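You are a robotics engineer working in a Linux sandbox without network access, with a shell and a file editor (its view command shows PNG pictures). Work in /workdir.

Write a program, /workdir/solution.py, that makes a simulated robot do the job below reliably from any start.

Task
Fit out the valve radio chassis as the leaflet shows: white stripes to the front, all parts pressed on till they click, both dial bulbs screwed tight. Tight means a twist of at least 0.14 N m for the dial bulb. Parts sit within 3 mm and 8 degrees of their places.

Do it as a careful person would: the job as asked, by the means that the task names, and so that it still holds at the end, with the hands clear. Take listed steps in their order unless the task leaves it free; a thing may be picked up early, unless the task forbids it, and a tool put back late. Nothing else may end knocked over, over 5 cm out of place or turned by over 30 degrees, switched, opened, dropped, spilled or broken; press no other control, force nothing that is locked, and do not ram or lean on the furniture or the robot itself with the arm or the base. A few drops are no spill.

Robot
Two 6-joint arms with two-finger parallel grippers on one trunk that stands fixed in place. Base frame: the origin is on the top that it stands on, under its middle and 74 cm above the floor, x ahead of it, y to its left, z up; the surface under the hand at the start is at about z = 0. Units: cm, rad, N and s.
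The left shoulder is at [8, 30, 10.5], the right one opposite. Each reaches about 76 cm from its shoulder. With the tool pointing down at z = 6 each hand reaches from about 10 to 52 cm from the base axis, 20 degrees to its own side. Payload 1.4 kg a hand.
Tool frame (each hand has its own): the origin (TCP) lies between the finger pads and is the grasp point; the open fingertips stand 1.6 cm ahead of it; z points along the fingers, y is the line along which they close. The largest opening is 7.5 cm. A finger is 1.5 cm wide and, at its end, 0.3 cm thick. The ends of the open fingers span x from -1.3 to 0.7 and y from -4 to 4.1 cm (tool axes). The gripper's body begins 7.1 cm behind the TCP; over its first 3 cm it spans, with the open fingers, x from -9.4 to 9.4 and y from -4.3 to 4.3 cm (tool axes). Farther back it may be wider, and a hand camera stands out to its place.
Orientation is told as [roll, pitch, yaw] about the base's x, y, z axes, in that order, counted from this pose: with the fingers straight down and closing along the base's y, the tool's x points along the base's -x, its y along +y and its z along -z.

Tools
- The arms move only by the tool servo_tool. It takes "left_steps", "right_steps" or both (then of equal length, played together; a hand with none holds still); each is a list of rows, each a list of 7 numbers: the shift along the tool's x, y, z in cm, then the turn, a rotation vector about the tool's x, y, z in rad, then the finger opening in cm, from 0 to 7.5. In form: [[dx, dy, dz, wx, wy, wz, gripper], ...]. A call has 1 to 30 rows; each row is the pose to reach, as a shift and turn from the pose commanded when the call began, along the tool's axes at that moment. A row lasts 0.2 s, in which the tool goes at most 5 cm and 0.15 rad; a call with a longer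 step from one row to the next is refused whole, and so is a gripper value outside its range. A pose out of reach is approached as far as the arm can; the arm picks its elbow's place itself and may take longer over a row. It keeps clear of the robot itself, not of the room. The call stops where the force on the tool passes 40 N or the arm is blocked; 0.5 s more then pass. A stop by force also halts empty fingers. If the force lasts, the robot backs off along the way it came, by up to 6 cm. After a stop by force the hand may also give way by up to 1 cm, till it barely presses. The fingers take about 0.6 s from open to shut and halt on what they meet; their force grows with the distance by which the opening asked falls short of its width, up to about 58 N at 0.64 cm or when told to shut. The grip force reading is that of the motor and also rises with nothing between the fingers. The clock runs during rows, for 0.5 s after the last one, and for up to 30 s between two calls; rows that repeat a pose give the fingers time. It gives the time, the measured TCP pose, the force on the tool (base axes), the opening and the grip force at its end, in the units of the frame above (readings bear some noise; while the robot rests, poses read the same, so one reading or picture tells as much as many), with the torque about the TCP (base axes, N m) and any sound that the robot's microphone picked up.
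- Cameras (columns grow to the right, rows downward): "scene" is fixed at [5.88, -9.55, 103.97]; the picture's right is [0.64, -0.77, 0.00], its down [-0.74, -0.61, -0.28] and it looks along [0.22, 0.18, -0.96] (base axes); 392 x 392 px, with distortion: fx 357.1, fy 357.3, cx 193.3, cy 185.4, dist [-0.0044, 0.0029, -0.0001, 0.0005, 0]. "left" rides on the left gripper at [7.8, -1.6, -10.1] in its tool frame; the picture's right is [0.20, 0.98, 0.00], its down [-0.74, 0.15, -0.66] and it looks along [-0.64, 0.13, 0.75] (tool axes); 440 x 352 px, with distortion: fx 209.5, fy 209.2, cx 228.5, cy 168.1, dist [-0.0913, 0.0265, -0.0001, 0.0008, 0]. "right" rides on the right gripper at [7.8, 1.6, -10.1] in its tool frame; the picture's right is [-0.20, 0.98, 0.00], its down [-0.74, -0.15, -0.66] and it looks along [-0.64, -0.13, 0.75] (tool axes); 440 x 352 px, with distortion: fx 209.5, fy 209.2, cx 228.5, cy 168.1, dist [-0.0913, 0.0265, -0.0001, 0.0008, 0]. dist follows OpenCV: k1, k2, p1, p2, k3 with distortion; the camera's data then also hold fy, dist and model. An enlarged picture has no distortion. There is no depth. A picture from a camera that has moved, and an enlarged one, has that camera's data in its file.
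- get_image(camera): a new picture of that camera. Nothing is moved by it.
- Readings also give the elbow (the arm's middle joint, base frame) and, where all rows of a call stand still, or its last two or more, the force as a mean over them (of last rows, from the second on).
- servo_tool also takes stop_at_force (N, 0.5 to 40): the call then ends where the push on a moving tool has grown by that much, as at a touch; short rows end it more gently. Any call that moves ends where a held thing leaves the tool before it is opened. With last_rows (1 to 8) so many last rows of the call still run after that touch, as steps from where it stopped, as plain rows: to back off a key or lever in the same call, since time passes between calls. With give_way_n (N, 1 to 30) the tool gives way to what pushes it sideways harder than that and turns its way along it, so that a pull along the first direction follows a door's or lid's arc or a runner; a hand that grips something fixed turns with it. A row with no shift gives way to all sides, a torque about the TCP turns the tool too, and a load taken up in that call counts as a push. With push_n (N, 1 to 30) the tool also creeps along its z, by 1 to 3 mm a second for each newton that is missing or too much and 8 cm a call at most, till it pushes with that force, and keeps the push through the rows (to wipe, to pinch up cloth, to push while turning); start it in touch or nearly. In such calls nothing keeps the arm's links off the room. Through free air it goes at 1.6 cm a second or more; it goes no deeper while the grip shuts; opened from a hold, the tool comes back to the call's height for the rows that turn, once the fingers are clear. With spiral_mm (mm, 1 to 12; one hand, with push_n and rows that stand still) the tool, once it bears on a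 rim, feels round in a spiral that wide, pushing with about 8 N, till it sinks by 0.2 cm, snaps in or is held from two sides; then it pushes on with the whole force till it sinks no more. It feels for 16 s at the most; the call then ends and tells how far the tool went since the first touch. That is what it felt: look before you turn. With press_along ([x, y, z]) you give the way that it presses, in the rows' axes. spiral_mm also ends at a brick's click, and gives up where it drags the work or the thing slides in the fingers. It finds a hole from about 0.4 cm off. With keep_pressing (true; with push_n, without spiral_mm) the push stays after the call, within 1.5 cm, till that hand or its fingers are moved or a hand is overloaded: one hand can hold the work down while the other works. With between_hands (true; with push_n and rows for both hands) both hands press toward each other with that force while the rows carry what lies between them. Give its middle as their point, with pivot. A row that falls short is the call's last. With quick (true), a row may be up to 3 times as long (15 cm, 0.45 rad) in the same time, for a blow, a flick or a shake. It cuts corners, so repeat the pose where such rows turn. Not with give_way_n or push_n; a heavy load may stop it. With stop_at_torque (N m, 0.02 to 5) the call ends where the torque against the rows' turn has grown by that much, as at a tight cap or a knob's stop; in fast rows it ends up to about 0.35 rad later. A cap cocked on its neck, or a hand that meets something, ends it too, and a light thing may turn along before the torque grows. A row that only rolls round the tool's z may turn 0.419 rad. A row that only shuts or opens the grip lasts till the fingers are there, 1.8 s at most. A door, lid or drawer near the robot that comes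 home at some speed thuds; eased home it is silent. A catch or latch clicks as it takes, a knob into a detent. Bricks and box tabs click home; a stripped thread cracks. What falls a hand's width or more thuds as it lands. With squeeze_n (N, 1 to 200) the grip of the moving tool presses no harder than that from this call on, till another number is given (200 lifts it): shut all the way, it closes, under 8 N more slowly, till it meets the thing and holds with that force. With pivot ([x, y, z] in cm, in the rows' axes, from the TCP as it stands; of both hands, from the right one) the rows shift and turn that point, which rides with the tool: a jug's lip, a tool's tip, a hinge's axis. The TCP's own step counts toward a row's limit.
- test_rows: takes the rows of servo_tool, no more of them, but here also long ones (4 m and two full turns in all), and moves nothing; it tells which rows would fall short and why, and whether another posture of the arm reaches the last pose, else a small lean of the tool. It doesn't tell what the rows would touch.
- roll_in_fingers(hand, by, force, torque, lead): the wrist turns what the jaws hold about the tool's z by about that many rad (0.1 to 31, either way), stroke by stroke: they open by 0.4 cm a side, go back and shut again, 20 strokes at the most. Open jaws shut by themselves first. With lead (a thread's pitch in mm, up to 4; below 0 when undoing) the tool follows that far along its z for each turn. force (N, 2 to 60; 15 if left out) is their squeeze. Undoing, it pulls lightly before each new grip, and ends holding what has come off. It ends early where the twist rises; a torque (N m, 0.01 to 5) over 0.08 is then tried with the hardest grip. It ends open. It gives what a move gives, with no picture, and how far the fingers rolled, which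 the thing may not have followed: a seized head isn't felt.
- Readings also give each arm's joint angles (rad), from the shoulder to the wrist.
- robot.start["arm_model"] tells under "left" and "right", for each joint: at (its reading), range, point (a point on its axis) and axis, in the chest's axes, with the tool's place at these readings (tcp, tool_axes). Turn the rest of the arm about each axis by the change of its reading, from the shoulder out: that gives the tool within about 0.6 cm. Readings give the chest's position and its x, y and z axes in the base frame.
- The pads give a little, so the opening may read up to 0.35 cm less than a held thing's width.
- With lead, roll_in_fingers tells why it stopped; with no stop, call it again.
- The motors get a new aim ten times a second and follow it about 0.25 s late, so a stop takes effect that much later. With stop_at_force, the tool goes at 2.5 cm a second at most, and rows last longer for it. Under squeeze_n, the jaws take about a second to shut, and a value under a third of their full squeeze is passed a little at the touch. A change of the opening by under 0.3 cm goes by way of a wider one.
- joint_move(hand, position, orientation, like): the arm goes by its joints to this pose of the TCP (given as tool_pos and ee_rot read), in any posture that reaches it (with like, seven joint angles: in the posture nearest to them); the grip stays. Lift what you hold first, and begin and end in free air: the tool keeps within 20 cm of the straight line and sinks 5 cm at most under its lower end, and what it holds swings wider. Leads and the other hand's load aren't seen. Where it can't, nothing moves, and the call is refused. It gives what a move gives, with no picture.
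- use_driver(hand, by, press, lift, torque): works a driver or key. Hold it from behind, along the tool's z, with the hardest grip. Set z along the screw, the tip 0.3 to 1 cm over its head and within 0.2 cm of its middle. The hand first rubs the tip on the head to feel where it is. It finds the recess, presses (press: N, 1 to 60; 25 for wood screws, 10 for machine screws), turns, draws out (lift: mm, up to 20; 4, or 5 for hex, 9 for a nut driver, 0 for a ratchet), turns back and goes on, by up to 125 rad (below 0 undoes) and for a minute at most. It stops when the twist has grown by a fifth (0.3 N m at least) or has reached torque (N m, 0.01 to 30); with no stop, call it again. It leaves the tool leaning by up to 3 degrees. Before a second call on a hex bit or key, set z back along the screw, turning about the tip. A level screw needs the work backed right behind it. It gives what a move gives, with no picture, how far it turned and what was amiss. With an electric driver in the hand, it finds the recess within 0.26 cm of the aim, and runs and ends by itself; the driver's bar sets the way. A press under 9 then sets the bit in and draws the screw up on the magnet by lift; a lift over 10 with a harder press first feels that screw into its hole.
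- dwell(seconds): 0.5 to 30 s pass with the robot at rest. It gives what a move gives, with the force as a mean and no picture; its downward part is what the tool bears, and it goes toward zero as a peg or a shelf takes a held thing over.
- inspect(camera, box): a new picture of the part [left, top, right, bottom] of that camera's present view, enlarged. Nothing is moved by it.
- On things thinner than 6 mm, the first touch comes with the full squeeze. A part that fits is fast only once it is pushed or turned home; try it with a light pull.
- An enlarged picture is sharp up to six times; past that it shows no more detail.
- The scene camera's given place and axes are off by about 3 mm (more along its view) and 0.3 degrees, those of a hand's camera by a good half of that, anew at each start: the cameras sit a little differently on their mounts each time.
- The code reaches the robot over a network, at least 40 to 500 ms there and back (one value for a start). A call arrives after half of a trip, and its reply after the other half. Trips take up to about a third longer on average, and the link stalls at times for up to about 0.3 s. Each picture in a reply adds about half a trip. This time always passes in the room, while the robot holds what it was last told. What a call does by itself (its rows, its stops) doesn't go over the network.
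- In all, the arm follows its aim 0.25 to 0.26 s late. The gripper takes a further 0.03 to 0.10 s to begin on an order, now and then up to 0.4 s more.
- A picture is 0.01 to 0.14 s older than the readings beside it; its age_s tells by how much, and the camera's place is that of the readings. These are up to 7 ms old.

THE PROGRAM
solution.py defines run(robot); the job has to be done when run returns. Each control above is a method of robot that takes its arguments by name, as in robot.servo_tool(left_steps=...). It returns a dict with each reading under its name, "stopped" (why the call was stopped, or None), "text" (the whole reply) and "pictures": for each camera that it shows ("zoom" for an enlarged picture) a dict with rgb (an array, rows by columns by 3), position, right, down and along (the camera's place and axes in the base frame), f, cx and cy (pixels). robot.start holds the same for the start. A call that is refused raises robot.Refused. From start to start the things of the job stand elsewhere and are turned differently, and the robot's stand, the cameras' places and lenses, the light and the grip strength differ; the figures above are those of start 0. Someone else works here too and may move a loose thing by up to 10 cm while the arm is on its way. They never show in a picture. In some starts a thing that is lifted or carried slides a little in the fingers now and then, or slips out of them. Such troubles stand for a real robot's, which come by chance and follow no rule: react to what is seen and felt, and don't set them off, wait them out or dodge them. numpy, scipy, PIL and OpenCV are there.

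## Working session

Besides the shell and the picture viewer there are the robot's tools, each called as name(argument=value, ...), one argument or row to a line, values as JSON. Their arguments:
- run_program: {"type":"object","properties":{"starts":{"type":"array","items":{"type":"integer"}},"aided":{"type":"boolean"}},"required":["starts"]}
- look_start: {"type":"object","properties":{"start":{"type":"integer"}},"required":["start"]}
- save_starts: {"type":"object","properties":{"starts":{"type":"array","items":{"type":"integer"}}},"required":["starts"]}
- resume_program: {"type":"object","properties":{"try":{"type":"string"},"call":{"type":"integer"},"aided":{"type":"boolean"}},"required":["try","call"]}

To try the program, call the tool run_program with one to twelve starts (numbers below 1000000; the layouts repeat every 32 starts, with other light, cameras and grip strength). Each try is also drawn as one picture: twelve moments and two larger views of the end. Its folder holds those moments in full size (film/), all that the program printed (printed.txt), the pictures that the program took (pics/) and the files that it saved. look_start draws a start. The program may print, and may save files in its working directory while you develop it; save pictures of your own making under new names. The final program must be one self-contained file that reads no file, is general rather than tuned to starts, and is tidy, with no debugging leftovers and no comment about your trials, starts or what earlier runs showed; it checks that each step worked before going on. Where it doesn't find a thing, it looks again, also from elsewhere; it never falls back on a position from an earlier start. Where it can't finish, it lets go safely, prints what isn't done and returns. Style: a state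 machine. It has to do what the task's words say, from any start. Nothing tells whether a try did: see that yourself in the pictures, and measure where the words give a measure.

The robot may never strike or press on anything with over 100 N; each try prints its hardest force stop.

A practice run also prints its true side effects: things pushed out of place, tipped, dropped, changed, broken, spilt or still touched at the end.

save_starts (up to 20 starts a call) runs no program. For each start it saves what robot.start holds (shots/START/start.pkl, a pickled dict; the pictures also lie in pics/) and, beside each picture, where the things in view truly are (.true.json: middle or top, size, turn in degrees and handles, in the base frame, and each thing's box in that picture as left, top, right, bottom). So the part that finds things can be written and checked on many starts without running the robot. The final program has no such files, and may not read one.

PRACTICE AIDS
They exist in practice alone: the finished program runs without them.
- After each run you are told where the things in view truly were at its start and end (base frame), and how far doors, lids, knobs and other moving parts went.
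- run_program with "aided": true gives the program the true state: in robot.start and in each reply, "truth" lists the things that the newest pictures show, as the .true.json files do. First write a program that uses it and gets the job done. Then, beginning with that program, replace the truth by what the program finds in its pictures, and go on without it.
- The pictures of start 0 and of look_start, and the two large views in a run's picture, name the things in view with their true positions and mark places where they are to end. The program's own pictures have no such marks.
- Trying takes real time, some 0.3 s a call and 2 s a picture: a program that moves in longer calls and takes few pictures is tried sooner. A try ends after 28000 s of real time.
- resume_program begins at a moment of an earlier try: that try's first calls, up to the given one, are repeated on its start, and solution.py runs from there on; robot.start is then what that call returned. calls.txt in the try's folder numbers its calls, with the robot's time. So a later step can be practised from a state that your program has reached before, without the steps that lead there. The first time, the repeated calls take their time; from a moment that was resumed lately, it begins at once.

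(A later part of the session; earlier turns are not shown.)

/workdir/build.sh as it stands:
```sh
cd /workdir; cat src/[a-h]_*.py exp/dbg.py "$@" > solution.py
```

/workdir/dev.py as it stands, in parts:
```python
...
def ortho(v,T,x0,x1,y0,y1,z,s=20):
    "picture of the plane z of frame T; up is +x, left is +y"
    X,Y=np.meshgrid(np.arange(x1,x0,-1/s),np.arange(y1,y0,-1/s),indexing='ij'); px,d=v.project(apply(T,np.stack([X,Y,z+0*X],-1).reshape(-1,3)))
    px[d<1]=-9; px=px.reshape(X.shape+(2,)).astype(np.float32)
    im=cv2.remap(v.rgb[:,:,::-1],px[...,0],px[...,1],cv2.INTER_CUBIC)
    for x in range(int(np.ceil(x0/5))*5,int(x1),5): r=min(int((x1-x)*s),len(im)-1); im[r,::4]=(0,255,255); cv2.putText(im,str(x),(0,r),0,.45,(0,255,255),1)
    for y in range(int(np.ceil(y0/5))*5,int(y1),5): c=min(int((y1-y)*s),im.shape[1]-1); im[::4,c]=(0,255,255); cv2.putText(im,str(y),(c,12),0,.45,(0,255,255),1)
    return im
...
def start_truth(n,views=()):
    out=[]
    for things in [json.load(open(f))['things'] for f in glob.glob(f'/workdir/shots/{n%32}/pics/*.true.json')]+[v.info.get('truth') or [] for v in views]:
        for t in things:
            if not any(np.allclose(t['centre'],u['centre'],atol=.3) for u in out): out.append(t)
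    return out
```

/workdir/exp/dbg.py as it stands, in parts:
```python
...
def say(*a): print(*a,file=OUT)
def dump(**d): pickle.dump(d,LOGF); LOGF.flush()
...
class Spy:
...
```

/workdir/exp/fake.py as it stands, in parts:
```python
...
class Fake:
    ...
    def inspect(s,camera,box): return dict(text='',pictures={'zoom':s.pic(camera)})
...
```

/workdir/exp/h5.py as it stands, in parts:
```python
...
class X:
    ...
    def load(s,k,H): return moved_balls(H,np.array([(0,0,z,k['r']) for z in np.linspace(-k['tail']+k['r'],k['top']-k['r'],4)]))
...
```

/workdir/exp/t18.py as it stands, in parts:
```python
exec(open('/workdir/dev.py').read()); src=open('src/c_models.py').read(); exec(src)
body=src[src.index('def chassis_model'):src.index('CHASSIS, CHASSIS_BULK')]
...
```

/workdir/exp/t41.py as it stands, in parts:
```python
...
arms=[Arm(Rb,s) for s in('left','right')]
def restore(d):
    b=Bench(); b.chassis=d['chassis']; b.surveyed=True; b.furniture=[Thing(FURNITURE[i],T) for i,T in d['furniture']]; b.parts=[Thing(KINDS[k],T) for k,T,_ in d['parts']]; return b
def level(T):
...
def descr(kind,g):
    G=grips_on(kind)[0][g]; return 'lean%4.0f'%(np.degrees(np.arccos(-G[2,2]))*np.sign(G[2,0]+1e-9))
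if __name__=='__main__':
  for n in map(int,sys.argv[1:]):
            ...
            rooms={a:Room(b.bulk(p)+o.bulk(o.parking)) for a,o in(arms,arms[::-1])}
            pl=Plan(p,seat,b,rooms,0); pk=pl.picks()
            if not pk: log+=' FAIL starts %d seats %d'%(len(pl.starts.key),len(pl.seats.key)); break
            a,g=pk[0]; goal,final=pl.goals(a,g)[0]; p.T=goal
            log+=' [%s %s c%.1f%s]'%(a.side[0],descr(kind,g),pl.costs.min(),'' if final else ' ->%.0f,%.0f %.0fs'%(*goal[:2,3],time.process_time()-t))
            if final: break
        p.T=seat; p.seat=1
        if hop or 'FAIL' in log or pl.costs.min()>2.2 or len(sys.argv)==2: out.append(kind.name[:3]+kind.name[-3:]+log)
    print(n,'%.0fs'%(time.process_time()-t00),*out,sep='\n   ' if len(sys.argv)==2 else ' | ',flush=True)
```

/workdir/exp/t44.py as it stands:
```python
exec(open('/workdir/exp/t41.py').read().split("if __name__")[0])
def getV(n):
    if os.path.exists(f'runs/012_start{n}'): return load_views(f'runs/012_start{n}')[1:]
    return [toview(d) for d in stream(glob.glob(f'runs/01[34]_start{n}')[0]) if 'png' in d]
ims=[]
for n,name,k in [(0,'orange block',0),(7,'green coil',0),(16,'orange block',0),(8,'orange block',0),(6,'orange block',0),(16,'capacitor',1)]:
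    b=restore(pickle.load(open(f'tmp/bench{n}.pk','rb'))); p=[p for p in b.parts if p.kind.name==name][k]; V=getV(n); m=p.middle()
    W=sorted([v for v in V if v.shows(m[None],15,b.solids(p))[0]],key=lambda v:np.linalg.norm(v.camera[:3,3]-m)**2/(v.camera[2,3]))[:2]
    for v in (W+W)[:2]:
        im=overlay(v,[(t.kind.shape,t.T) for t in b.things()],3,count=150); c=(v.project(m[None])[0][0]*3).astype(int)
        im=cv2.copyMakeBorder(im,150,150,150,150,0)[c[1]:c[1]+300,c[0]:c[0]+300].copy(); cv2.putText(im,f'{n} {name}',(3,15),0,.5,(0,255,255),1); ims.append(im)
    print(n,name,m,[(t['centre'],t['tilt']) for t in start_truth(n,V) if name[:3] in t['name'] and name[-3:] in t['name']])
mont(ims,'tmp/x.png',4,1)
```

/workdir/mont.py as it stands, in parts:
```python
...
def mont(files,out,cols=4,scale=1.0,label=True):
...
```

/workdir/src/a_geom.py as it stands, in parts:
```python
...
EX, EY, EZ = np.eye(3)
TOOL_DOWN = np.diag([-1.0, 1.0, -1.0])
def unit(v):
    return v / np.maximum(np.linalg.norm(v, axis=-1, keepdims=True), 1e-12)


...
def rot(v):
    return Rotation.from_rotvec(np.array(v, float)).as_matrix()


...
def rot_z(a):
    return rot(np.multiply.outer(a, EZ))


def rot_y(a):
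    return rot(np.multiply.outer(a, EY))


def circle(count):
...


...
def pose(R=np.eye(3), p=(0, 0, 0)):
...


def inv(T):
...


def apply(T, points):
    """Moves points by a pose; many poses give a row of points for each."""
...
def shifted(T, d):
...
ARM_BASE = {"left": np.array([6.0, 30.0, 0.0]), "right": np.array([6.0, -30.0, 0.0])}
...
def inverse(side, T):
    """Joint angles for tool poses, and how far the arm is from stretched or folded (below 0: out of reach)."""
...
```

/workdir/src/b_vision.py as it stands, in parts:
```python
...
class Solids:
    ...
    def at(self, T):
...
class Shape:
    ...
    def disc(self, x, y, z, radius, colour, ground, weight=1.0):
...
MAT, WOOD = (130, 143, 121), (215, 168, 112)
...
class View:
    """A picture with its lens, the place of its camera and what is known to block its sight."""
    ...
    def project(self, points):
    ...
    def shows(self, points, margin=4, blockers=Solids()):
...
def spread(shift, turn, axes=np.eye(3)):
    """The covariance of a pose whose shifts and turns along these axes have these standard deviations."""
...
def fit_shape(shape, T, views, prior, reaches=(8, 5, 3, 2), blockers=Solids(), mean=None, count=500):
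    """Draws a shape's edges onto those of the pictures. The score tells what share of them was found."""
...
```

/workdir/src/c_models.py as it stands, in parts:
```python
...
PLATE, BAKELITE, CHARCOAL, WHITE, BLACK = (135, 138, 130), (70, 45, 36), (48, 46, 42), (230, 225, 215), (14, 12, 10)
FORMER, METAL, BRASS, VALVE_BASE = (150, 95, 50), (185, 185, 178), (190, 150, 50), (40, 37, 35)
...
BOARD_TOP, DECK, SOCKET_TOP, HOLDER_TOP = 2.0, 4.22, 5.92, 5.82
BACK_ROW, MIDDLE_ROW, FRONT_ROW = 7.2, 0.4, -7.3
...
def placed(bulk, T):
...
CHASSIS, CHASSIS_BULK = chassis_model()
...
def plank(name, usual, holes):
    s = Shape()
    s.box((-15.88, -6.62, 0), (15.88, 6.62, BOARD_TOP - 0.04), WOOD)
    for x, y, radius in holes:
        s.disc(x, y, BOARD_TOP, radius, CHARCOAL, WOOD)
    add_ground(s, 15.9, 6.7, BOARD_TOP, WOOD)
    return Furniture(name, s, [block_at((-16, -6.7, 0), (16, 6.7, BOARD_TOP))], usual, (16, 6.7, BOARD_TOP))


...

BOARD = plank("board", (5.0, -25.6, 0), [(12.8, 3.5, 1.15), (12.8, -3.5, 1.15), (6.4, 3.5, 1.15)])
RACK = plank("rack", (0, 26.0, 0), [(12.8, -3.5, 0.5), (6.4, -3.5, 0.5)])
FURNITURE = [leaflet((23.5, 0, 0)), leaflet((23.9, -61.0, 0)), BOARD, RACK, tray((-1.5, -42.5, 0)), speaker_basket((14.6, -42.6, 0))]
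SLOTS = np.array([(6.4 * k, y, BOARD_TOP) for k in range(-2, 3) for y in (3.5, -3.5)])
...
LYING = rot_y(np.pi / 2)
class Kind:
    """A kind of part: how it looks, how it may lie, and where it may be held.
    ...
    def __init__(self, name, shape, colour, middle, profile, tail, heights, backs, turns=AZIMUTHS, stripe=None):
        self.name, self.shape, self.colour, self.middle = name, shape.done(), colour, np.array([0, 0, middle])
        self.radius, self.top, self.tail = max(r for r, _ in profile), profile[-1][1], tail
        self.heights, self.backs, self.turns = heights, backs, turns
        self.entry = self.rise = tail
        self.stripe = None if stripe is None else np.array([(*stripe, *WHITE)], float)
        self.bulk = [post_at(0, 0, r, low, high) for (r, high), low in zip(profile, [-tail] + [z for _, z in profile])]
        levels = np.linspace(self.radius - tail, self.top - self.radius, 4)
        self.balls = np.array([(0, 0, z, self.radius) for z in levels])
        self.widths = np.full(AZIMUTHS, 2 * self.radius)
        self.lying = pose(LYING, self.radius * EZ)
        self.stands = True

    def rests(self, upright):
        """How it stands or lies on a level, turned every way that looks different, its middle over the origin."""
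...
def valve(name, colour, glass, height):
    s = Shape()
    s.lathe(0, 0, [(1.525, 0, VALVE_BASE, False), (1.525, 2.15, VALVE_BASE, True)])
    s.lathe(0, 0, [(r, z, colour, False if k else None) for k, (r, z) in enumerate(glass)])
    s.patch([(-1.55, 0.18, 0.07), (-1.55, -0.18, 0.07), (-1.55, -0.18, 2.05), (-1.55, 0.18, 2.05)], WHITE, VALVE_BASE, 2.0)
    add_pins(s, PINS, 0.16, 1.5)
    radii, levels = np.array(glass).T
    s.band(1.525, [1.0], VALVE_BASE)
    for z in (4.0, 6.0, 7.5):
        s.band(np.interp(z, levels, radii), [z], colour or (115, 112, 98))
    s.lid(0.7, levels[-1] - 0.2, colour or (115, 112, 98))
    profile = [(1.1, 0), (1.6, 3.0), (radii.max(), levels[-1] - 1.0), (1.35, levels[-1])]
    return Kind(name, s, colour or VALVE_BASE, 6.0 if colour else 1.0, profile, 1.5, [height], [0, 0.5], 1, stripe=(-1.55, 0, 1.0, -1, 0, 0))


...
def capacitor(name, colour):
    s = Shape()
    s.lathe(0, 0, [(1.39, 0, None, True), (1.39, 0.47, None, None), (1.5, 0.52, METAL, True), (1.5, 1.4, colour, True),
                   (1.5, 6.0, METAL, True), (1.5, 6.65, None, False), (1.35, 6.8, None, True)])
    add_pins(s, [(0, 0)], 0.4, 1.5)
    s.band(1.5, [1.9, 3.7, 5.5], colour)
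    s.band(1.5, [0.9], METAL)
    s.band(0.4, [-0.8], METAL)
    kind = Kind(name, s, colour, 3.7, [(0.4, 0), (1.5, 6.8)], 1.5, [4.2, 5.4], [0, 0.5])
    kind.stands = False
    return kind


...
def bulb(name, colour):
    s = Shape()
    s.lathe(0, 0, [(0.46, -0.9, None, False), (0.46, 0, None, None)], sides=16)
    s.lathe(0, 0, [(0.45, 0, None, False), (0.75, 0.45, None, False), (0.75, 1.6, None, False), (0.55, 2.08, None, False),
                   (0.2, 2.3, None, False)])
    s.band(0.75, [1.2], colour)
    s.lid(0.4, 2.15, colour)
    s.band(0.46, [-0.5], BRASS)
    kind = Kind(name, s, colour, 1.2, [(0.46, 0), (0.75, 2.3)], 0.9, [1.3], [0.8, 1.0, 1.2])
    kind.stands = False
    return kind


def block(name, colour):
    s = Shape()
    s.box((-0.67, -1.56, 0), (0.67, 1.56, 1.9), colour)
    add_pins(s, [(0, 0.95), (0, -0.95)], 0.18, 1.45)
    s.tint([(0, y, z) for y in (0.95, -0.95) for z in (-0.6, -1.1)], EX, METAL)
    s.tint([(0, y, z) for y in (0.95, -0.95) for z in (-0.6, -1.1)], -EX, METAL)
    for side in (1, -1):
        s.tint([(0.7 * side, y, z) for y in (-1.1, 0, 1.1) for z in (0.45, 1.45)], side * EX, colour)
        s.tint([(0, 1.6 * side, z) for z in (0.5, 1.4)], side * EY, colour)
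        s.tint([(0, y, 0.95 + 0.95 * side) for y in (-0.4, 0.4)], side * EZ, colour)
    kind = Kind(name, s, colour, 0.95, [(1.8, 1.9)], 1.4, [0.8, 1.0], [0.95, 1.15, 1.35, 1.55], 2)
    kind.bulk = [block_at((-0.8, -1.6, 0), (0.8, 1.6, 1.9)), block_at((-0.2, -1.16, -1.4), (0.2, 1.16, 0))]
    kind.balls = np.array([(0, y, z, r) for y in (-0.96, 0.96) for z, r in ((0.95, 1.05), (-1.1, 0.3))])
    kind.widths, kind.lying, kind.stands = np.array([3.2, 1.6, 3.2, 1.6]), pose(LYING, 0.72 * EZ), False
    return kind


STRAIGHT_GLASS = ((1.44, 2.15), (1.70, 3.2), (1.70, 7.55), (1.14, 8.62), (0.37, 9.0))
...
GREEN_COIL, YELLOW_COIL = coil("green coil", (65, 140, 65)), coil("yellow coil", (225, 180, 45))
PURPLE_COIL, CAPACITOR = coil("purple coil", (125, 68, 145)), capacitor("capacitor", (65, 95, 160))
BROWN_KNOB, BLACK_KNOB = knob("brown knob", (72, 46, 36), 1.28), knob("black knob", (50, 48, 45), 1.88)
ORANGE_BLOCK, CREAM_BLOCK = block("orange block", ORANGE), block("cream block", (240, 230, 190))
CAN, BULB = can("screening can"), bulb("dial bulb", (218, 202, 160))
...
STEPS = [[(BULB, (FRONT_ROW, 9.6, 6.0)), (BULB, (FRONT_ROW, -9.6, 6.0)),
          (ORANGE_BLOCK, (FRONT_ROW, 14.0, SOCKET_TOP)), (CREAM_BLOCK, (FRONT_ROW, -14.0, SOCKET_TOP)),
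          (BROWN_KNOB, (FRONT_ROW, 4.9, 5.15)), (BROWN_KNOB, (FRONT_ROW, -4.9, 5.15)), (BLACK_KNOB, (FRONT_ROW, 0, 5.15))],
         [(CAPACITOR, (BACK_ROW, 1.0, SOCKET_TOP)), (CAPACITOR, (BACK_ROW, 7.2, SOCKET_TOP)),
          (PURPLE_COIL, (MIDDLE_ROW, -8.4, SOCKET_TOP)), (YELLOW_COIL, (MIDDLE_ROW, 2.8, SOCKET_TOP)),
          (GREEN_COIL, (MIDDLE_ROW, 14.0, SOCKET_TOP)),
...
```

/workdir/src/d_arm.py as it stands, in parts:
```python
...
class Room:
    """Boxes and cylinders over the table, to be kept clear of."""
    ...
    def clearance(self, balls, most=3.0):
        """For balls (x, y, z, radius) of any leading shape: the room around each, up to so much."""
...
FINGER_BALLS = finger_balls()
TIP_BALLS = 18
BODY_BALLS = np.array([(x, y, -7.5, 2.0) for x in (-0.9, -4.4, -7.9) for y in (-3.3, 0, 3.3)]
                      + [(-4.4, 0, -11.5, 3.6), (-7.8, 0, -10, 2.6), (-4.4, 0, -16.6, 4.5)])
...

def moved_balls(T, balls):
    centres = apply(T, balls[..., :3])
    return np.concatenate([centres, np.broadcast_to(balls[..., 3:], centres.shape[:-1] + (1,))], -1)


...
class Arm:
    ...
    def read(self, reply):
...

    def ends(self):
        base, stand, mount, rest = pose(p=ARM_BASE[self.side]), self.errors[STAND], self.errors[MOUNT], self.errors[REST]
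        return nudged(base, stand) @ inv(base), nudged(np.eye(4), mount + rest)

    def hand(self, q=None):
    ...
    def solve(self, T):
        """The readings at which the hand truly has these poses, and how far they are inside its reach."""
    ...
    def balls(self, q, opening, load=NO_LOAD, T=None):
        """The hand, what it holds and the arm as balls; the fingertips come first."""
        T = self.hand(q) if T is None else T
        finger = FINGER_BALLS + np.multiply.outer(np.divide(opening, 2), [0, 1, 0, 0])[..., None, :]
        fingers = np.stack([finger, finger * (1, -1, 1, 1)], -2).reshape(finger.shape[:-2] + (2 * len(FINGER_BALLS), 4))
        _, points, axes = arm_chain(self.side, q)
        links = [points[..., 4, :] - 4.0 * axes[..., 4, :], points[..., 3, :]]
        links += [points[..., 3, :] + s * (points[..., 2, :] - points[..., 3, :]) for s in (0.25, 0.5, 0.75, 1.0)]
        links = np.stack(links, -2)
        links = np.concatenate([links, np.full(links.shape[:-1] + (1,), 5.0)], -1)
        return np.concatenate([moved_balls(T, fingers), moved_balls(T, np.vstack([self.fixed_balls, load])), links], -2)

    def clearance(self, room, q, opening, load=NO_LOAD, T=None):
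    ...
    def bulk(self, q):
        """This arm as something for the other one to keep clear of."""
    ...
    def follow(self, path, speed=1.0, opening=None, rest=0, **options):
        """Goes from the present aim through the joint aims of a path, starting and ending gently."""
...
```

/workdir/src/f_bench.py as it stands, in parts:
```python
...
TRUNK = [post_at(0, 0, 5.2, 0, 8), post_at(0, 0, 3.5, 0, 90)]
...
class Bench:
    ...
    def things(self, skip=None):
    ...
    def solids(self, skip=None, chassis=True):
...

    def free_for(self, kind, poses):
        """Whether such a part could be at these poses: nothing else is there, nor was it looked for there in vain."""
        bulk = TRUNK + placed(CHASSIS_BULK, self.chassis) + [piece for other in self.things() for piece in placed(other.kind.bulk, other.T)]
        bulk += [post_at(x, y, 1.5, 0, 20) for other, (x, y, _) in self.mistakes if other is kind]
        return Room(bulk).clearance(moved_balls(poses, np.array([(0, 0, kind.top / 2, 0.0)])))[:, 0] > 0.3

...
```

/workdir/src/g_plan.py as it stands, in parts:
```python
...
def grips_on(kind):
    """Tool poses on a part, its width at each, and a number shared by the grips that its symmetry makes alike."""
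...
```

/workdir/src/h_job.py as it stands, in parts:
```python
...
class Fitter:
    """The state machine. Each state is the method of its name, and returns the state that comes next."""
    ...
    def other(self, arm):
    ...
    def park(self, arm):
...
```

View /workdir/tmp/x.png

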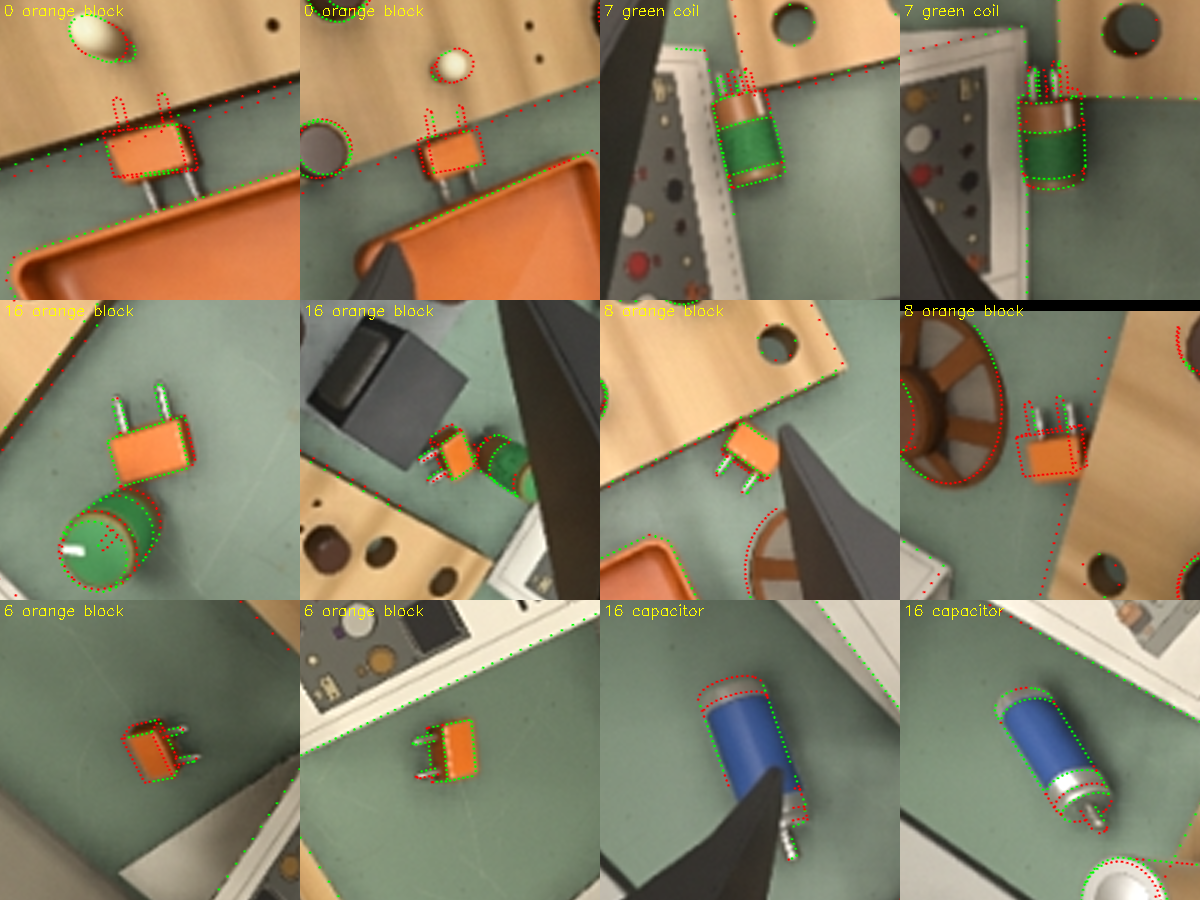

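```bash
cd /workdir && cat > exp/t45.py <<'E'
exec(open('/workdir/exp/t41.py').read().split("if __name__")[0])
def signed(G): return np.degrees(np.arccos(np.clip(-G[...,2,2],-1,1)))*np.sign(G[...,2,0]+1e-9)
def feas(kind,P,rise,rooms,mm=.03):
    G,W,_=grips_on(kind); T=P@G; k=np.flatnonzero((abs(T[:,2,1])<.2)&(T[:,2,2]<-.05)&(W>2)); out={}
    for a,room in rooms.items():
        q,m=a.solve(T[k]); m=np.minimum(m,a.solve(shifted(T[k],rise*EZ))[1]); ok=m>mm
        g=(a.clearance(room,q[ok],W[k][ok]+.9,T=T[k][ok])-SLACK).min(1)
        out[a.side[0]]=sorted({int(round(x)) for x in signed(G[k][ok][g>0]) if 35<abs(x)<100})
    return out
d0=pickle.load(open('tmp/bench1.pk','rb'))
for n in range(32):
    if n in(11,25): continue
    ch=[t for t in start_truth(n) if 'chassis' in t['name']][0]; C=pose(rot_z(np.radians(ch['yaw']+90)),(*ch['centre'][:2],0)); M=C@inv(d0['chassis'])
    b=restore(dict(chassis=C,furniture=[(i,M@T) for i,T in d0['furniture']],parts=[(k,M@T,0) for k,T,_ in d0['parts'] if k[-3:] in('lve','can')]))
    rooms={a:Room(b.bulk()+o.bulk(o.parking)) for a,o in(arms,arms[::-1])}; s=''
    for kind,place in STEPS[0][2:4]+STEPS[1][:2]:
        f=feas(kind,C@pose(p=place),1.9,rooms); s+=' | '+' '.join(k+str(v).replace(' ','') for k,v in f.items() if v).replace('-90,-70,-55,-48,-44,-38','ALL-').replace('38,44,48,55,70,90','ALL+').replace('-55,-48,-44,-38','mid-').replace('38,44,48,55','mid+')
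    print(n,'%.0f,%.0f'%tuple(C[:2,3]),s)
b.parts=[]; b.furniture=[]; rooms={arms[0]:Room([TRUNK[0]])}
for kind in(ORANGE_BLOCK,CAPACITOR,BULB,GREEN_COIL):
    print(kind.name,{int(x) for h in range(24) for x in feas(kind,shifted(kind.rests(False)[h],(40,30,0)),2,rooms)['l']})
E
python exp/t45.py
```

```text
0 30,12  |  | l[mid-] r[mid-] | l[mid-,mid+] r[mid-,38,44,48] | l[-70,mid-,38,44,48] r[-70,mid-,44,48]
1 30,22  |  | l[-70,mid-,38] r[mid-] | l[mid-,mid+] r[-55,-48,-44] | l[-70,mid-,mid+] r[-70,-55]
2 30,42  | l[-70,mid-,mid+] |  | l[mid-,mid+] | l[-70,mid-,mid+]
3 28,12  |  | l[-38] r[-38] | l[mid-,mid+] r[mid-,38,44,48] | l[-70,mid-,38,44,48] r[-70,mid-,44,48,55]
4 25,7  | l[-38] | l[-38] r[-38] | l[mid-,mid+] r[mid-,38,44,48] | l[-70,mid-,mid+] r[-70,mid-,mid+]
5 30,12  |  | l[mid-] r[mid-] | l[mid-,mid+] r[mid-,38,44,48] | l[-70,mid-,38,44,48] r[-70,mid-,44,48]
6 25,32  | l[mid-,mid+] | l[mid-,55] | l[mid-,mid+] | l[-70,mid-,mid+]
7 30,12  |  | l[mid-] r[mid-] | l[mid-,mid+] r[mid-,38,44,48] | l[-70,mid-,38,44,48] r[-70,mid-,44,48]
8 29,17  |  | l[-48,-44,-38] r[mid-] | l[mid-,mid+] r[mid-] | l[-70,mid-,38,44,48] r[-70,-55,-48,-44]
9 30,12  |  | l[mid-] r[mid-] | l[mid-,mid+] r[mid-,38,44,48] | l[-70,mid-,38,44,48] r[-70,mid-,44,48]
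10 31,32  | l[-70,mid-,mid+] | l[-70,mid-,38,44,48] | l[mid-,mid+] | l[-70,mid-,mid+]
12 30,17  |  | l[mid-] r[mid-] | l[mid-,mid+] r[mid-,38,44,48] | l[-70,mid-,38,44,48] r[-70,-55,-48]
13 30,12  |  | l[mid-] r[mid-] | l[mid-,mid+] r[mid-,38,44,48] | l[-70,mid-,38,44,48] r[-70,mid-,44,48,55]
14 27,42  | l[-70,mid-,mid+] |  | l[mid-,mid+] | l[-70,mid-,mid+]
15 23,17  |  |  | l[mid-,mid+] r[mid-,38,44] | l[-70,mid-,38,44,48] r[-70,-55,-48,-44]
16 25,12  |  |  | l[mid-,mid+] r[mid-,mid+] | l[-70,mid-,mid+] r[-70,mid-,mid+]
17 26,22  |  | l[-38] r[-38] | l[mid-,mid+] r[-55,-48,-44] | l[-70,mid-,mid+] r[-70,-55]
18 24,36  | l[mid-,mid+] |  | l[mid-,mid+] | l[-70,mid-,mid+]
19 31,12  |  | l[mid-] r[mid-] | l[mid-,mid+] r[mid-,38] | l[-70,mid-,38,44,48] r[-70,mid-,48]
20 30,21  |  | l[mid-] r[mid-] | l[mid-,mid+] r[-55,-48,-44] | l[-70,mid-,38,44,48] r[-70,-55]
21 31,12  |  | l[mid-,38] r[mid-,38] | l[mid-,mid+] r[mid-] | l[-70,mid-,38,44,48] r[-70,-55,-48,-44,48]
22 25,12  |  |  | l[mid-,mid+] r[mid-,38,44,48] | l[-70,mid-,mid+] r[-70,mid-,mid+]
23 28,12  |  | l[-38] r[-38] | l[mid-,mid+] r[mid-,38,44,48] | l[-70,mid-,38,44,48] r[-70,mid-,44,48,55]
24 30,13  |  | l[mid-] r[-44,-38] | l[mid-,mid+] r[mid-,38,44,48] | l[-70,mid-,38,44,48] r[-70,mid-,48,55]
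26 30,32  | l[-70,mid-,mid+] | l[-70,mid-,mid+] | l[mid-,mid+] | l[-70,mid-,mid+]
27 26,12  |  |  | l[mid-,mid+] r[mid-,38,44,48] | l[-70,mid-,mid+] r[-70,mid-,mid+]
28 25,12  |  |  | l[mid-,mid+] r[mid-,38,44,48] | l[-70,mid-,mid+] r[-70,mid-,mid+]
29 30,12  |  | l[mid-] r[mid-] | l[mid-,mid+] r[mid-,38,44,48] | l[-70,mid-,38,44,48] r[-70,mid-,44,48]
30 30,12  |  | l[mid-] r[mid-] | l[mid-,mid+] r[mid-,38,44,48] | l[-70,mid-,38,44,48] r[-70,mid-,44,48]
31 30,22  |  | l[mid-,38] r[mid-] | l[mid-,mid+] r[-55,-48,-44] | l[-70,mid-,38,44,48] r[-70,-55]
orange block {90, 70, -90, 44, 48, 55, -70}
capacitor {90, 70, -90, 44, 48, 55, -70}
dial bulb set()
green coil {90, 70, -90, 44, 48, 55, -70}
```

```bash
cd /workdir && cat > exp/t46.py <<'E'
exec(open('/workdir/exp/t44.py').read().split("ims=[]")[0])
ims=[]
for n in [0,7,9,2,16,18]:
    b=restore(pickle.load(open(f'tmp/bench{n}.pk','rb'))); V=getV(n); T=b.furniture[2].T; S=apply(T,SLOTS)
    sc=[(v.shows(S,10).sum()*1.0-0.1*np.linalg.norm(v.camera[:2,3]-T[:2,3])) for v in V]; v=V[int(np.argmax(sc))]
    f=fit_shape(BOARD.shape,T,[v],spread((1,1,.3),(.01,.01,.03)),(10,6,4,3,2),b.solids(b.furniture[2]))
    im=ortho(v,f.T,-17,17,-7.5,7.5,2.0,14); cv2.putText(im,str(n),(3,35),0,.7,(0,0,255),2); ims.append(im)
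mont(ims,'tmp/x.png',6,1)
E
python exp/t46.py
```

```text
(no output)
```

View /workdir/tmp/x.png

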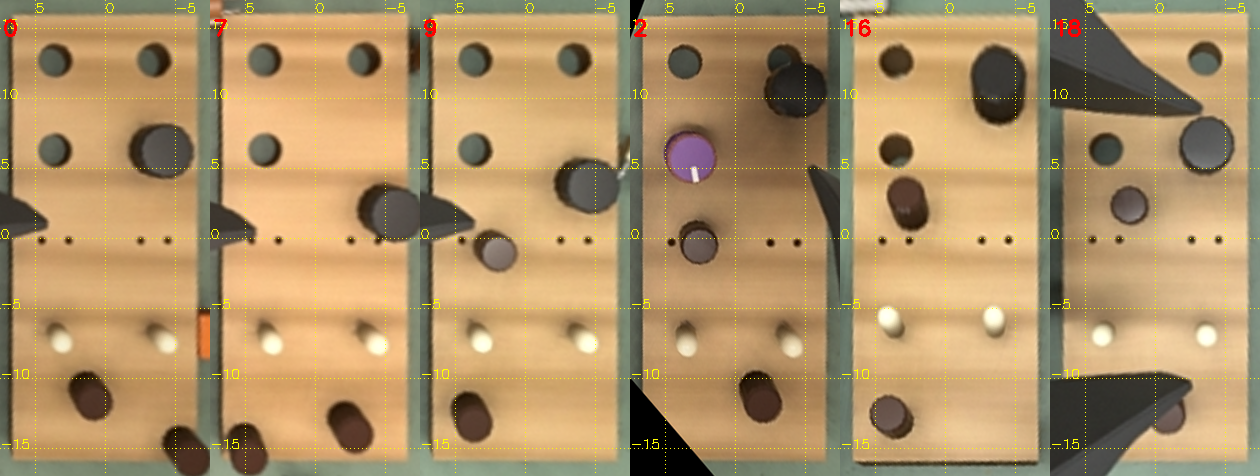

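```bash
cd /workdir && python - <<'E'
s=open('src/c_models.py').read()
s=s.replace('''BOARD = plank("board", (5.0, -25.6, 0), [(12.8, 3.5, 1.15), (12.8, -3.5, 1.15), (6.4, 3.5, 1.15)])
RACK = plank("rack", (0, 26.0, 0), [(12.8, -3.5, 0.5), (6.4, -3.5, 0.5)])
''','''COIL_HOLES, BLOCK_HOLES, BULB_HOLES = [(12.8, 3.5), (12.8, -3.5), (6.4, 3.5)], [(0, 3.5), (0, -3.5)], [(-6.4, 3.5), (-6.4, -3.5)]
VALVE_HOLES, CAPACITOR_HOLES = [(6.4, 3.5)] + BLOCK_HOLES + BULB_HOLES, [(12.8, -3.5), (6.4, -3.5)]
BOARD = plank("board", (5.0, -25.6, 0), {1.15: COIL_HOLES, 0.55: BULB_HOLES, 0.27: [(x, y + d) for x, y in BLOCK_HOLES for d in (0.95, -0.95)]})
RACK = plank("rack", (4.0, 26.0, 0), {1.15: VALVE_HOLES, 0.5: CAPACITOR_HOLES})
''')
s=s.replace('''    for x, y, radius in holes:
        s.disc(x, y, BOARD_TOP, radius, CHARCOAL, WOOD)
''','''    for radius, places in holes.items():
        for x, y in places:
            s.disc(x, y, BOARD_TOP, radius, CHARCOAL, WOOD)
''')
s=s.replace('''        self.stands = True

''','''        self.stands, self.holes = True, (None, [])
        self.pinches = [((0, 0, z), EY, 2 * self.radius) for z in np.linspace(0.2, 0.8, 5) * self.top]

''')
s=s.replace('''    return Kind(name, s, colour or VALVE_BASE, 6.0 if colour else 1.0, profile, 1.5, [height], [0, 0.5], 1, stripe=(-1.55, 0, 1.0, -1, 0, 0))
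''','''    kind = Kind(name, s, colour or VALVE_BASE, 6.0 if colour else 1.0, profile, 1.5, [height], [0, 0.5], 1, stripe=(-1.55, 0, 1.0, -1, 0, 0))
    kind.stands, kind.holes = False, (RACK, VALVE_HOLES)
    return kind
''')
s=s.replace('''[4.2, 5.4], [0, 0.5])
    kind.stands = False
''','''[4.2, 5.4], [0, 0.5])
    kind.stands, kind.holes = False, (RACK, CAPACITOR_HOLES)
''')
s=s.replace('''[0.8, 1.0, 1.2])
    kind.stands = False
''','''[0.8, 1.0, 1.2])
    kind.stands, kind.holes = False, (BOARD, BULB_HOLES)
''')
s=s.replace('''pose(LYING, 0.72 * EZ), False
''','''pose(LYING, 0.72 * EZ), False
    kind.pinches = [((0, 0, z), EY, 3.2) for z in (0.25, 0.7, 1.2, 1.65)] + [((0, y, 0.23), EZ, 3.35) for y in (0.95, -0.95)]
    kind.holes = BOARD, BLOCK_HOLES
''')
s=s.replace('''          (ORANGE_BLOCK, (FRONT_ROW, 14.0, SOCKET_TOP)), (CREAM_BLOCK, (FRONT_ROW, -14.0, SOCKET_TOP)),
          (BROWN_KNOB, (FRONT_ROW, 4.9, 5.15)), (BROWN_KNOB, (FRONT_ROW, -4.9, 5.15)), (BLACK_KNOB, (FRONT_ROW, 0, 5.15))],
''','''          (BROWN_KNOB, (FRONT_ROW, 4.9, 5.15)), (BROWN_KNOB, (FRONT_ROW, -4.9, 5.15)), (BLACK_KNOB, (FRONT_ROW, 0, 5.15)),
          (ORANGE_BLOCK, (FRONT_ROW, 14.0, SOCKET_TOP)), (CREAM_BLOCK, (FRONT_ROW, -14.0, SOCKET_TOP))],
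''')
open('src/c_models.py','w').write(s)
s=open('src/f_bench.py').read()
s=s.replace('''    def free_for(self, kind, poses):
        """Whether such a part could be at these poses: nothing else is there, nor was it looked for there in vain."""
        bulk = TRUNK + placed(CHASSIS_BULK, self.chassis) + [piece for other in self.things() for piece in placed(other.kind.bulk, other.T)]
''','''    def free_for(self, kind, poses):
        """Whether such a part could be at these poses: nothing else is there, nor was it looked for there in vain."""
        bulk = TRUNK + placed(CHASSIS_BULK, self.chassis) + [piece for other in self.things() for piece in placed(other.kind.bulk, other.T)]
''')
open('src/f_bench.py','w').write(s)
E
cat > src/g_plan.py <<'E'


# ---------------------------------------------------------------- how to take a part to its seat
LEANS = np.radians([0, 10, 20, 30, 40, 44, 48, 55, 70, 90, 110, 130])
FINGER_PLAY, STOP_COST = 0.9, 1.5
SLACK = np.r_[np.full(TIP_BALLS, 0.12), np.full(2 * len(FINGER_BALLS) - TIP_BALLS, 0.25), np.full(len(BODY_BALLS) + 9, 0.6)]


class Grips:
    """Tool poses on a kind of part. The exact ones come first; the rough ones only serve to fetch it from where it lies."""

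    def __init__(self, kind):
        ways = [(lean, height, back) for lean in np.r_[LEANS, -LEANS[1:]] for height in kind.heights for back in kind.backs]
        count, period = len(kind.widths), len(kind.widths) // kind.turns
        way, azimuth = np.divmod(np.arange(len(ways) * count), count)
        lean, height, back = np.array(ways)[way].T
        exact = pose(rot_z(azimuth * 2 * np.pi / count) @ rot_y(-lean) @ TOOL_DOWN, np.outer(height, EZ)) @ pose(p=np.outer(-back, EZ))
        rough, widths, openings, costs = self.rough(kind)
        self.exact = np.arange(len(exact))
        self.tools = np.concatenate([exact, rough])
        self.pinches = np.r_[np.outer(height, EZ), rough[:, :3, 3]]
        self.widths = np.r_[kind.widths[azimuth], widths]
        self.openings = np.r_[kind.widths[azimuth] + FINGER_PLAY, openings]
        self.costs = np.r_[0.3 * (back - kind.backs[0]), costs]
        # Grips that the part's symmetry makes alike share a key.
        self.keys = np.r_[way * period + azimuth % period, len(ways) * period + np.arange(len(rough))]

    @staticmethod
    def rough(kind, count=9000):
        rng = np.random.default_rng(0)
        centres, across, widths = (np.array(column)[rng.integers(len(kind.pinches), size=count).cumsum() % len(kind.pinches)]
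                                   for column, rng in zip(zip(*kind.pinches), [np.random.default_rng(1) for _ in range(3)]))
        across = across * rng.choice([-1, 1], (count, 1))
        tilt, skew, cant, side = (rng.uniform(-1, 1, (4, count)) * [[1.0], [0.45], [0.15 if kind.turns == 2 else 0.4], [0.3]])
        back, play = rng.uniform(0.3, 1.35, count), rng.uniform(0.5, 2.0, count)
        upright = np.stack([np.cross(across, EX), across, np.tile(EX, (count, 1))], -1)
        R = upright @ rot(np.outer(cant, EX)) @ rot_z(skew) @ rot_y(tilt)
        tools = pose(R, centres) @ pose(p=np.c_[np.zeros(count), side, -back])
        own = Room(placed(kind.bulk, pose(p=20 * EZ)))
        gaps = own.clearance(moved_balls(shifted(tools, 20 * EZ), fingers_at(widths + play))).min(-1)
        costs = 0.6 + 1.5 * np.abs(skew) + 0.4 * back + np.exp(-np.maximum(gaps, 0) / 0.2)
        return (column[gaps > 0.12] for column in (tools, widths, widths + play, costs))


grips_on = lru_cache(None)(Grips)


class Holds:
    """All the ways in which the hands can hold a part at some places with some of its grips, each with its cost."""

    def __init__(self, kind, places, among, rise, rooms):
        grips = grips_on(kind)
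        ups = places[:, 2, :3].astype(np.float32)
        sideways, upward = (ups @ grips.tools[among, :3, axis].T.astype(np.float32) for axis in (1, 2))
        level = (np.abs(sideways) < 0.2) | (among >= len(grips.exact))
        pairs = np.argwhere(level & (upward < (-0.05 if len(places) == 1 else -0.55)))
        found = [np.zeros((0, 4))]
        for number, (arm, room) in enumerate(rooms.items()):
            for chunk in np.array_split(pairs, 1 + len(pairs) // 3000):
                place, grip = chunk[:, 0], among[chunk[:, 1]]
                tools = places[place] @ grips.tools[grip]
                near = inverse(arm.side, tools)[1] > -0.2
                place, grip, tools = place[near], grip[near], tools[near]
                q, margin = arm.solve(tools)
                margin = np.minimum(margin, arm.solve(shifted(tools, rise * EZ))[1])
                place, grip, tools, q, margin = (column[margin > 0.025] for column in (place, grip, tools, q, margin))
                gap = (arm.clearance(room, q, grips.openings[grip], T=tools) - SLACK).min(-1)
                cost = (grips.costs[grip] + 0.9 * np.arccos(np.minimum(-tools[:, 2, 2], 1)) + 2 * np.abs(tools[:, 2, 1])
                        + 0.3 * np.abs(q[:, 4]) + 0.08 * np.abs(q[:, 5]) + np.exp(-margin / 0.08) + np.exp(-np.maximum(gap, 0) / 0.25))
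                found.append(np.c_[place, grip, np.full(len(q), number), cost][gap > 0])
        found = np.vstack(found)
        self.place, self.grip, self.arm = found[:, :3].T.astype(int)
        self.places, self.cost = places, found[:, 3]
        self.key, self.key_count = 2 * grips.keys[self.grip] + self.arm, 2 * grips.keys.max() + 2

    def least_by_key(self, costs):
        least = np.full(self.key_count, np.inf)
        np.minimum.at(least, self.key, costs)
        return least

    def least_by_place(self, costs):
        least = np.full(len(self.places), np.inf)
        np.minimum.at(least, self.place, costs)
        return least


def free_spots(part, bench, count=14):
    """Open places on the mat, handy for both arms if may be."""
    cells = bench.cells(2.5)
    cells = cells[(bench.level(cells) == 0) & (cells[:, 0] > -3)] * (1, 1, 0)
    size = max(part.kind.radius, (part.kind.top + part.kind.tail) / 2) + 1.5
    around = cells[:, None] + np.vstack([share * size * circle(12) for share in (0, 0.5, 1)]) + 1.2 * EZ
    cells = cells[Room(bench.bulk(part)).clearance(np.dstack([around, np.zeros(around.shape[:2])])).min(1) > 0.9]
    reach = np.array([np.linalg.norm(cells - base, axis=1) for base in ARM_BASE.values()])
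    costs, spots = np.abs(reach - 34).min(0) + 0.3 * np.clip(reach.max(0) - 45, 0, 15), []
    while len(spots) < count and np.isfinite(costs.min(initial=np.inf)):
        spots.append(cells[np.argmin(costs)])
        costs[np.linalg.norm(cells - spots[-1], axis=1) < 5.5] = np.inf
    return np.array(spots).reshape(-1, 3)


def resting_places(part, bench):
    """Poses in which the part can be put down, and for each the plank in whose holes it then sits, if any."""
    kind, spots = part.kind, free_spots(part, bench)[:, None]
    turns = pose(rot_z(np.arange(6) * np.pi / 3))[:6 if kind.turns == 1 else 1]
    places = list(shifted(kind.rests(True) @ turns, spots).reshape(-1, 4, 4)) if kind.stands else []
    if not part.upright():
        places += list(shifted(kind.rests(False), spots).reshape(-1, 4, 4))
    planks, room = [None] * len(places), Room(bench.bulk(part))
    for plank in (thing for thing in bench.furniture if thing.kind is kind.holes[0]):
        for T in plank.T @ pose(p=[(x, y, BOARD_TOP) for x, y in kind.holes[1]]):
            if room.clearance(moved_balls(shifted(T, 0.4 * EZ), np.c_[kind.radius * circle(8) + EZ, np.zeros(8)])).min() > 0.3:
                places, planks = places + list(T @ turns), planks + [plank] * len(turns)
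    return np.array(places).reshape(-1, 4, 4), planks


class Plan:
    """Ways to take a part to its seat, at once or by putting it down between grips; with no seat, out of the way."""

    def __init__(self, part, seat, bench, rooms):
        self.part, self.seat, self.bench, self.rooms, self.arms = part, seat, bench, rooms, list(rooms)
        kind = part.kind
        self.grips = grips_on(kind)
        among = self.grips.exact if part.upright() else np.arange(len(self.grips.tools))
        self.starts = Holds(kind, part.T[None], among, kind.tail + 0.4, rooms)
        self.seats = Holds(kind, np.reshape([] if seat is None else seat, (-1, 4, 4)), self.grips.exact, kind.rise + 0.4, rooms)
        self.stops, self.planks, self.stop_costs = None, [], None
        self.direct = bool(kind.stripe is None or part.stripe_seen)
        self.finishing = self.seats.least_by_key(self.seats.cost)
        self.costs = self.starts.cost + (self.finishing[self.starts.key] if self.direct else np.inf)
        if len(self.costs) and self.costs.min() > 3.5:
            self.costs = np.minimum(self.costs, self.starts.cost + self.weigh_stops()[self.starts.key])

    def weigh_stops(self):
        """For each way of holding: the least cost of going on by way of a stop."""
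        kind, (places, self.planks) = self.part.kind, resting_places(self.part, self.bench)
        among = np.union1d(self.grips.exact, self.starts.grip[np.argsort(self.starts.cost)[:30]])
        stops = self.stops = Holds(kind, places, among, kind.tail + 0.4, self.rooms)
        direct = (places[stops.place, 2, 2] > 0.7) | (kind.stripe is None)
        stopping = np.full(stops.key_count, np.inf)
        for _ in range(3):
            onward = np.minimum(np.where(direct, self.finishing[stops.key], np.inf), stopping[stops.key])
            value = stops.least_by_place(stops.cost + onward) if self.seat is not None else self.nuisance(places)
            self.stop_costs = stops.cost + STOP_COST + value[stops.place]
            stopping = stops.least_by_key(self.stop_costs)
        return stopping

    def nuisance(self, places):
        """How much the part would still be in the way at these places."""
        return 20 * np.exp(-np.linalg.norm(places[:, :2, 3] - self.part.T[:2, 3], axis=1) / 4) + 2 * (places[:, 2, 2] < 0.7)

    def picks(self):
        """The best ways to take hold of the part: arm and number of the grip."""
        order = np.argsort(self.costs)[:40]
        return [(self.arms[self.starts.arm[k]], self.starts.grip[k]) for k in order if np.isfinite(self.costs[k])]

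    def goals(self, arm, grip):
        """The best poses to take the part to in this grip; each with whether it is the seat, and with its plank."""
        key, offers = 2 * self.grips.keys[grip] + self.arms.index(arm), []
        for holds in [self.seats] * self.direct + [self.stops] * (self.stops is not None):
            seated = holds is self.seats
            costs = holds.cost if seated else self.stop_costs
            for k in np.flatnonzero((holds.key == key) & np.isfinite(costs)):
                T = holds.places[holds.place[k]] @ self.grips.tools[holds.grip[k]] @ inv(self.grips.tools[grip])
                offers.append((costs[k], T, seated, None if seated else self.planks[holds.place[k]]))
        return [offer[1:] for offer in sorted(offers, key=lambda offer: offer[0])[:12]]
E
python - <<'E'
s=open('/workdir/src/g_plan.py').read()
s=s.replace('''        centres, across, widths = (np.array(column)[rng.integers(len(kind.pinches), size=count).cumsum() % len(kind.pinches)]
                                   for column, rng in zip(zip(*kind.pinches), [np.random.default_rng(1) for _ in range(3)]))
''','''        centres, across, widths = (np.array(column)[np.arange(count) % len(column)] for column in zip(*kind.pinches))
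''')
open('/workdir/src/g_plan.py','w').write(s)
s=open('/workdir/src/d_arm.py').read()
s=s.replace('''        finger = FINGER_BALLS + np.multiply.outer(np.divide(opening, 2), [0, 1, 0, 0])[..., None, :]
        fingers = np.stack([finger, finger * (1, -1, 1, 1)], -2).reshape(finger.shape[:-2] + (2 * len(FINGER_BALLS), 4))
''','')
s=s.replace("moved_balls(T, fingers), ","moved_balls(T, fingers_at(opening)), ")
s=s.replace('''def moved_balls(''','''def fingers_at(opening):
    finger = FINGER_BALLS + np.multiply.outer(np.divide(opening, 2), [0, 1, 0, 0])[..., None, :]
    return np.stack([finger, finger * (1, -1, 1, 1)], -2).reshape(finger.shape[:-2] + (2 * len(FINGER_BALLS), 4))


def moved_balls(''')
open('/workdir/src/d_arm.py','w').write(s)
s=open('/workdir/src/f_bench.py').read()
s=s.replace('''    def ends(self):''','''    def upright(self):
        return self.T[2, 2] > 0.8

    def ends(self):''')
open('/workdir/src/f_bench.py','w').write(s)
s=open('/workdir/exp/t41.py').read()
s=s.replace("G=grips_on(kind)[0][g]; return 'lean%4.0f'%(np.degrees(np.arccos(-G[2,2]))*np.sign(G[2,0]+1e-9))","G=grips_on(kind).tools[g]; return ('%.0f' if g<len(grips_on(kind).exact) else 'rough%.0f')%(np.degrees(np.arccos(np.clip(-G[2,2],-1,1)))*np.sign(G[2,0]+1e-9))")
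s=s.replace("Plan(p,seat,b,rooms,0)","Plan(p,seat,b,rooms)").replace("goal,final=pl","goal,final,plank=pl").replace("' ->%.0f,%.0f %.0fs'%(*goal[:2,3],time.process_time()-t)","'>%s%.0f,%.0f'%('slot' if plank else '',*goal[:2,3])").replace("pl.costs.min()>2.2","pl.costs.min()>3.2")
open('/workdir/exp/t41.py','w').write(s)
E
export OMP_NUM_THREADS=1 OPENBLAS_NUM_THREADS=1; (python exp/t41.py 0 1 2 5 6 7 8 > tmp/a.txt 2>&1 & python exp/t41.py 9 10 12 15 16 18 > tmp/b.txt 2>&1; wait); cat tmp/a.txt tmp/b.txt
```

```text
0 | 15s | oraock FAIL starts 0 seats 113 | creock FAIL starts 72 seats 325 | captor [l 70 c6.6>11,4] [l 48 c2.7] | captor [l 90 c5.8>-5,50] [l 48 c2.8] | yeloil [r -40 c3.3>12,-12] [l 0 c0.3]
1 | 10s | oraock FAIL starts 8 seats 116 | creock [l 90 c6.0>8,10] [l -70 c3.7] | captor [l 48 c3.5] | captor FAIL starts 0 seats 430
2 | 7s | oraock [l -130 c7.1>14,10] [l -70 c2.8] | creock FAIL starts 0 seats 194 | captor [l -110 c6.6>-4,69] [l 44 c2.9]
5 | 14s | oraock FAIL starts 115 seats 123 | creock FAIL starts 130 seats 332 | captor [l 90 c5.2>13,1] [l 44 c2.6] | captor [l 70 c8.6>13,1] [l 44 c4.6>slot46,33] [l 0 c0.3]
6 | 6s | oraock FAIL starts 1 seats 199 | creock FAIL starts 0 seats 193 | captor [l -110 c6.8>1,60] [l 44 c2.9]
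7 | 21s | oraock FAIL starts 85 seats 110 | creock FAIL starts 158 seats 321 | captor [l 55 c3.3] | captor [l rough-108 c9.0>13,-0] [r 48 c3.1] | greoil [r rough-98 c11.3>11,-14] [l 44 c4.3>-1,49] [l 0 c0.2]
8 | 16s | oraock FAIL starts 21 seats 109 | creock FAIL starts 2 seats 331 | captor [l 55 c5.6>slot45,39] [l 0 c0.3] | greoil [r -30 c2.8>12,12] [l 0 c0.2]
9 | 14s | oraock FAIL starts 122 seats 116 | creock FAIL starts 5 seats 326 | captor [l -110 c6.6>12,7] [r 44 c3.0] | captor [l 90 c5.2>13,0] [l 44 c2.7]
10 | 11s | oraock [l -110 c6.1>15,8] [l -70 c2.9] | creock [l -110 c6.2>15,8] [l -70 c2.8] | captor [l 90 c5.1>7,69] [l 44 c2.5] | captor [l 90 c5.3>7,69] [l 44 c2.6]
12 | 17s | oraock FAIL starts 9 seats 117 | creock FAIL starts 193 seats 322 | captor [l -110 c6.8>12,7] [r 44 c3.0] | captor [l -90 c7.7>8,9] [l 44 c4.7>slot47,39] [l 0 c0.3] | greoil [r -30 c2.8>12,11] [l 0 c0.2]
15 | 11s | oraock FAIL starts 0 seats 0 | creock FAIL starts 50 seats 225 | captor [l -110 c7.1>41,33] [l 44 c3.1] | captor [l 90 c7.0>-5,52] [l 48 c4.5>slot43,40] [l 0 c0.2] | greoil [l 10 c2.4>3,47] [l 0 c0.2]
16 | 11s | oraock FAIL starts 9 seats 118 | creock FAIL starts 47 seats 237 | captor [l -110 c6.8>45,26] [l 44 c2.9] | captor [l rough-122 c11.8>8,-11] [r 48 c3.3]
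18 | 9s | oraock [l rough-92 c8.7>-3,64] [l 44 c2.7] | creock FAIL starts 49 seats 140 | captor [l -110 c6.8>3,69] [l 44 c2.9]
```

```bash
cd /workdir && cat > exp/e8.py <<'E'
def run(robot):
    f=Fitter(Spy(robot)); L=f.arms[0]; f.park(f.arms[1]); out=[]
    cam=np.array(robot.start['pictures']['scene']['position']); p=np.array([42,18,45.]); y=unit(cam-p)
    z=unit(np.array([1,-.3,0])-y*(y@[1,-.3,0]))
    for name,R,w in(('side',np.c_[np.cross(y,z),y,z],0.0),('top',np.c_[y,np.cross(z,y),z],7.5),('top2',np.c_[y,np.cross(z,y),z],3.0)):
        q,m=L.solve(pose(R,p)); say(name,q,m)
        L.follow([np.r_[L.joints[0],-.3,1.2,.5,0,0],q] if name=='side' else [q],1,w); L.play([L.aim]*3)
        v=View(robot.start['pictures']['scene']); c=v.project(apply(L.hand(),[(-2,0,-7)]))[0][0]
        pic=robot.inspect(camera='scene',box=[int(c[0]-85),int(c[1]-85),int(c[0]+85),int(c[1]+85)])['pictures']['zoom']
        out.append((pic,L.hand(),L.width))
    pickle.dump(out,open('g.pk','wb'))
E
sh build.sh exp/e8.py
```

```text
(no output)
```

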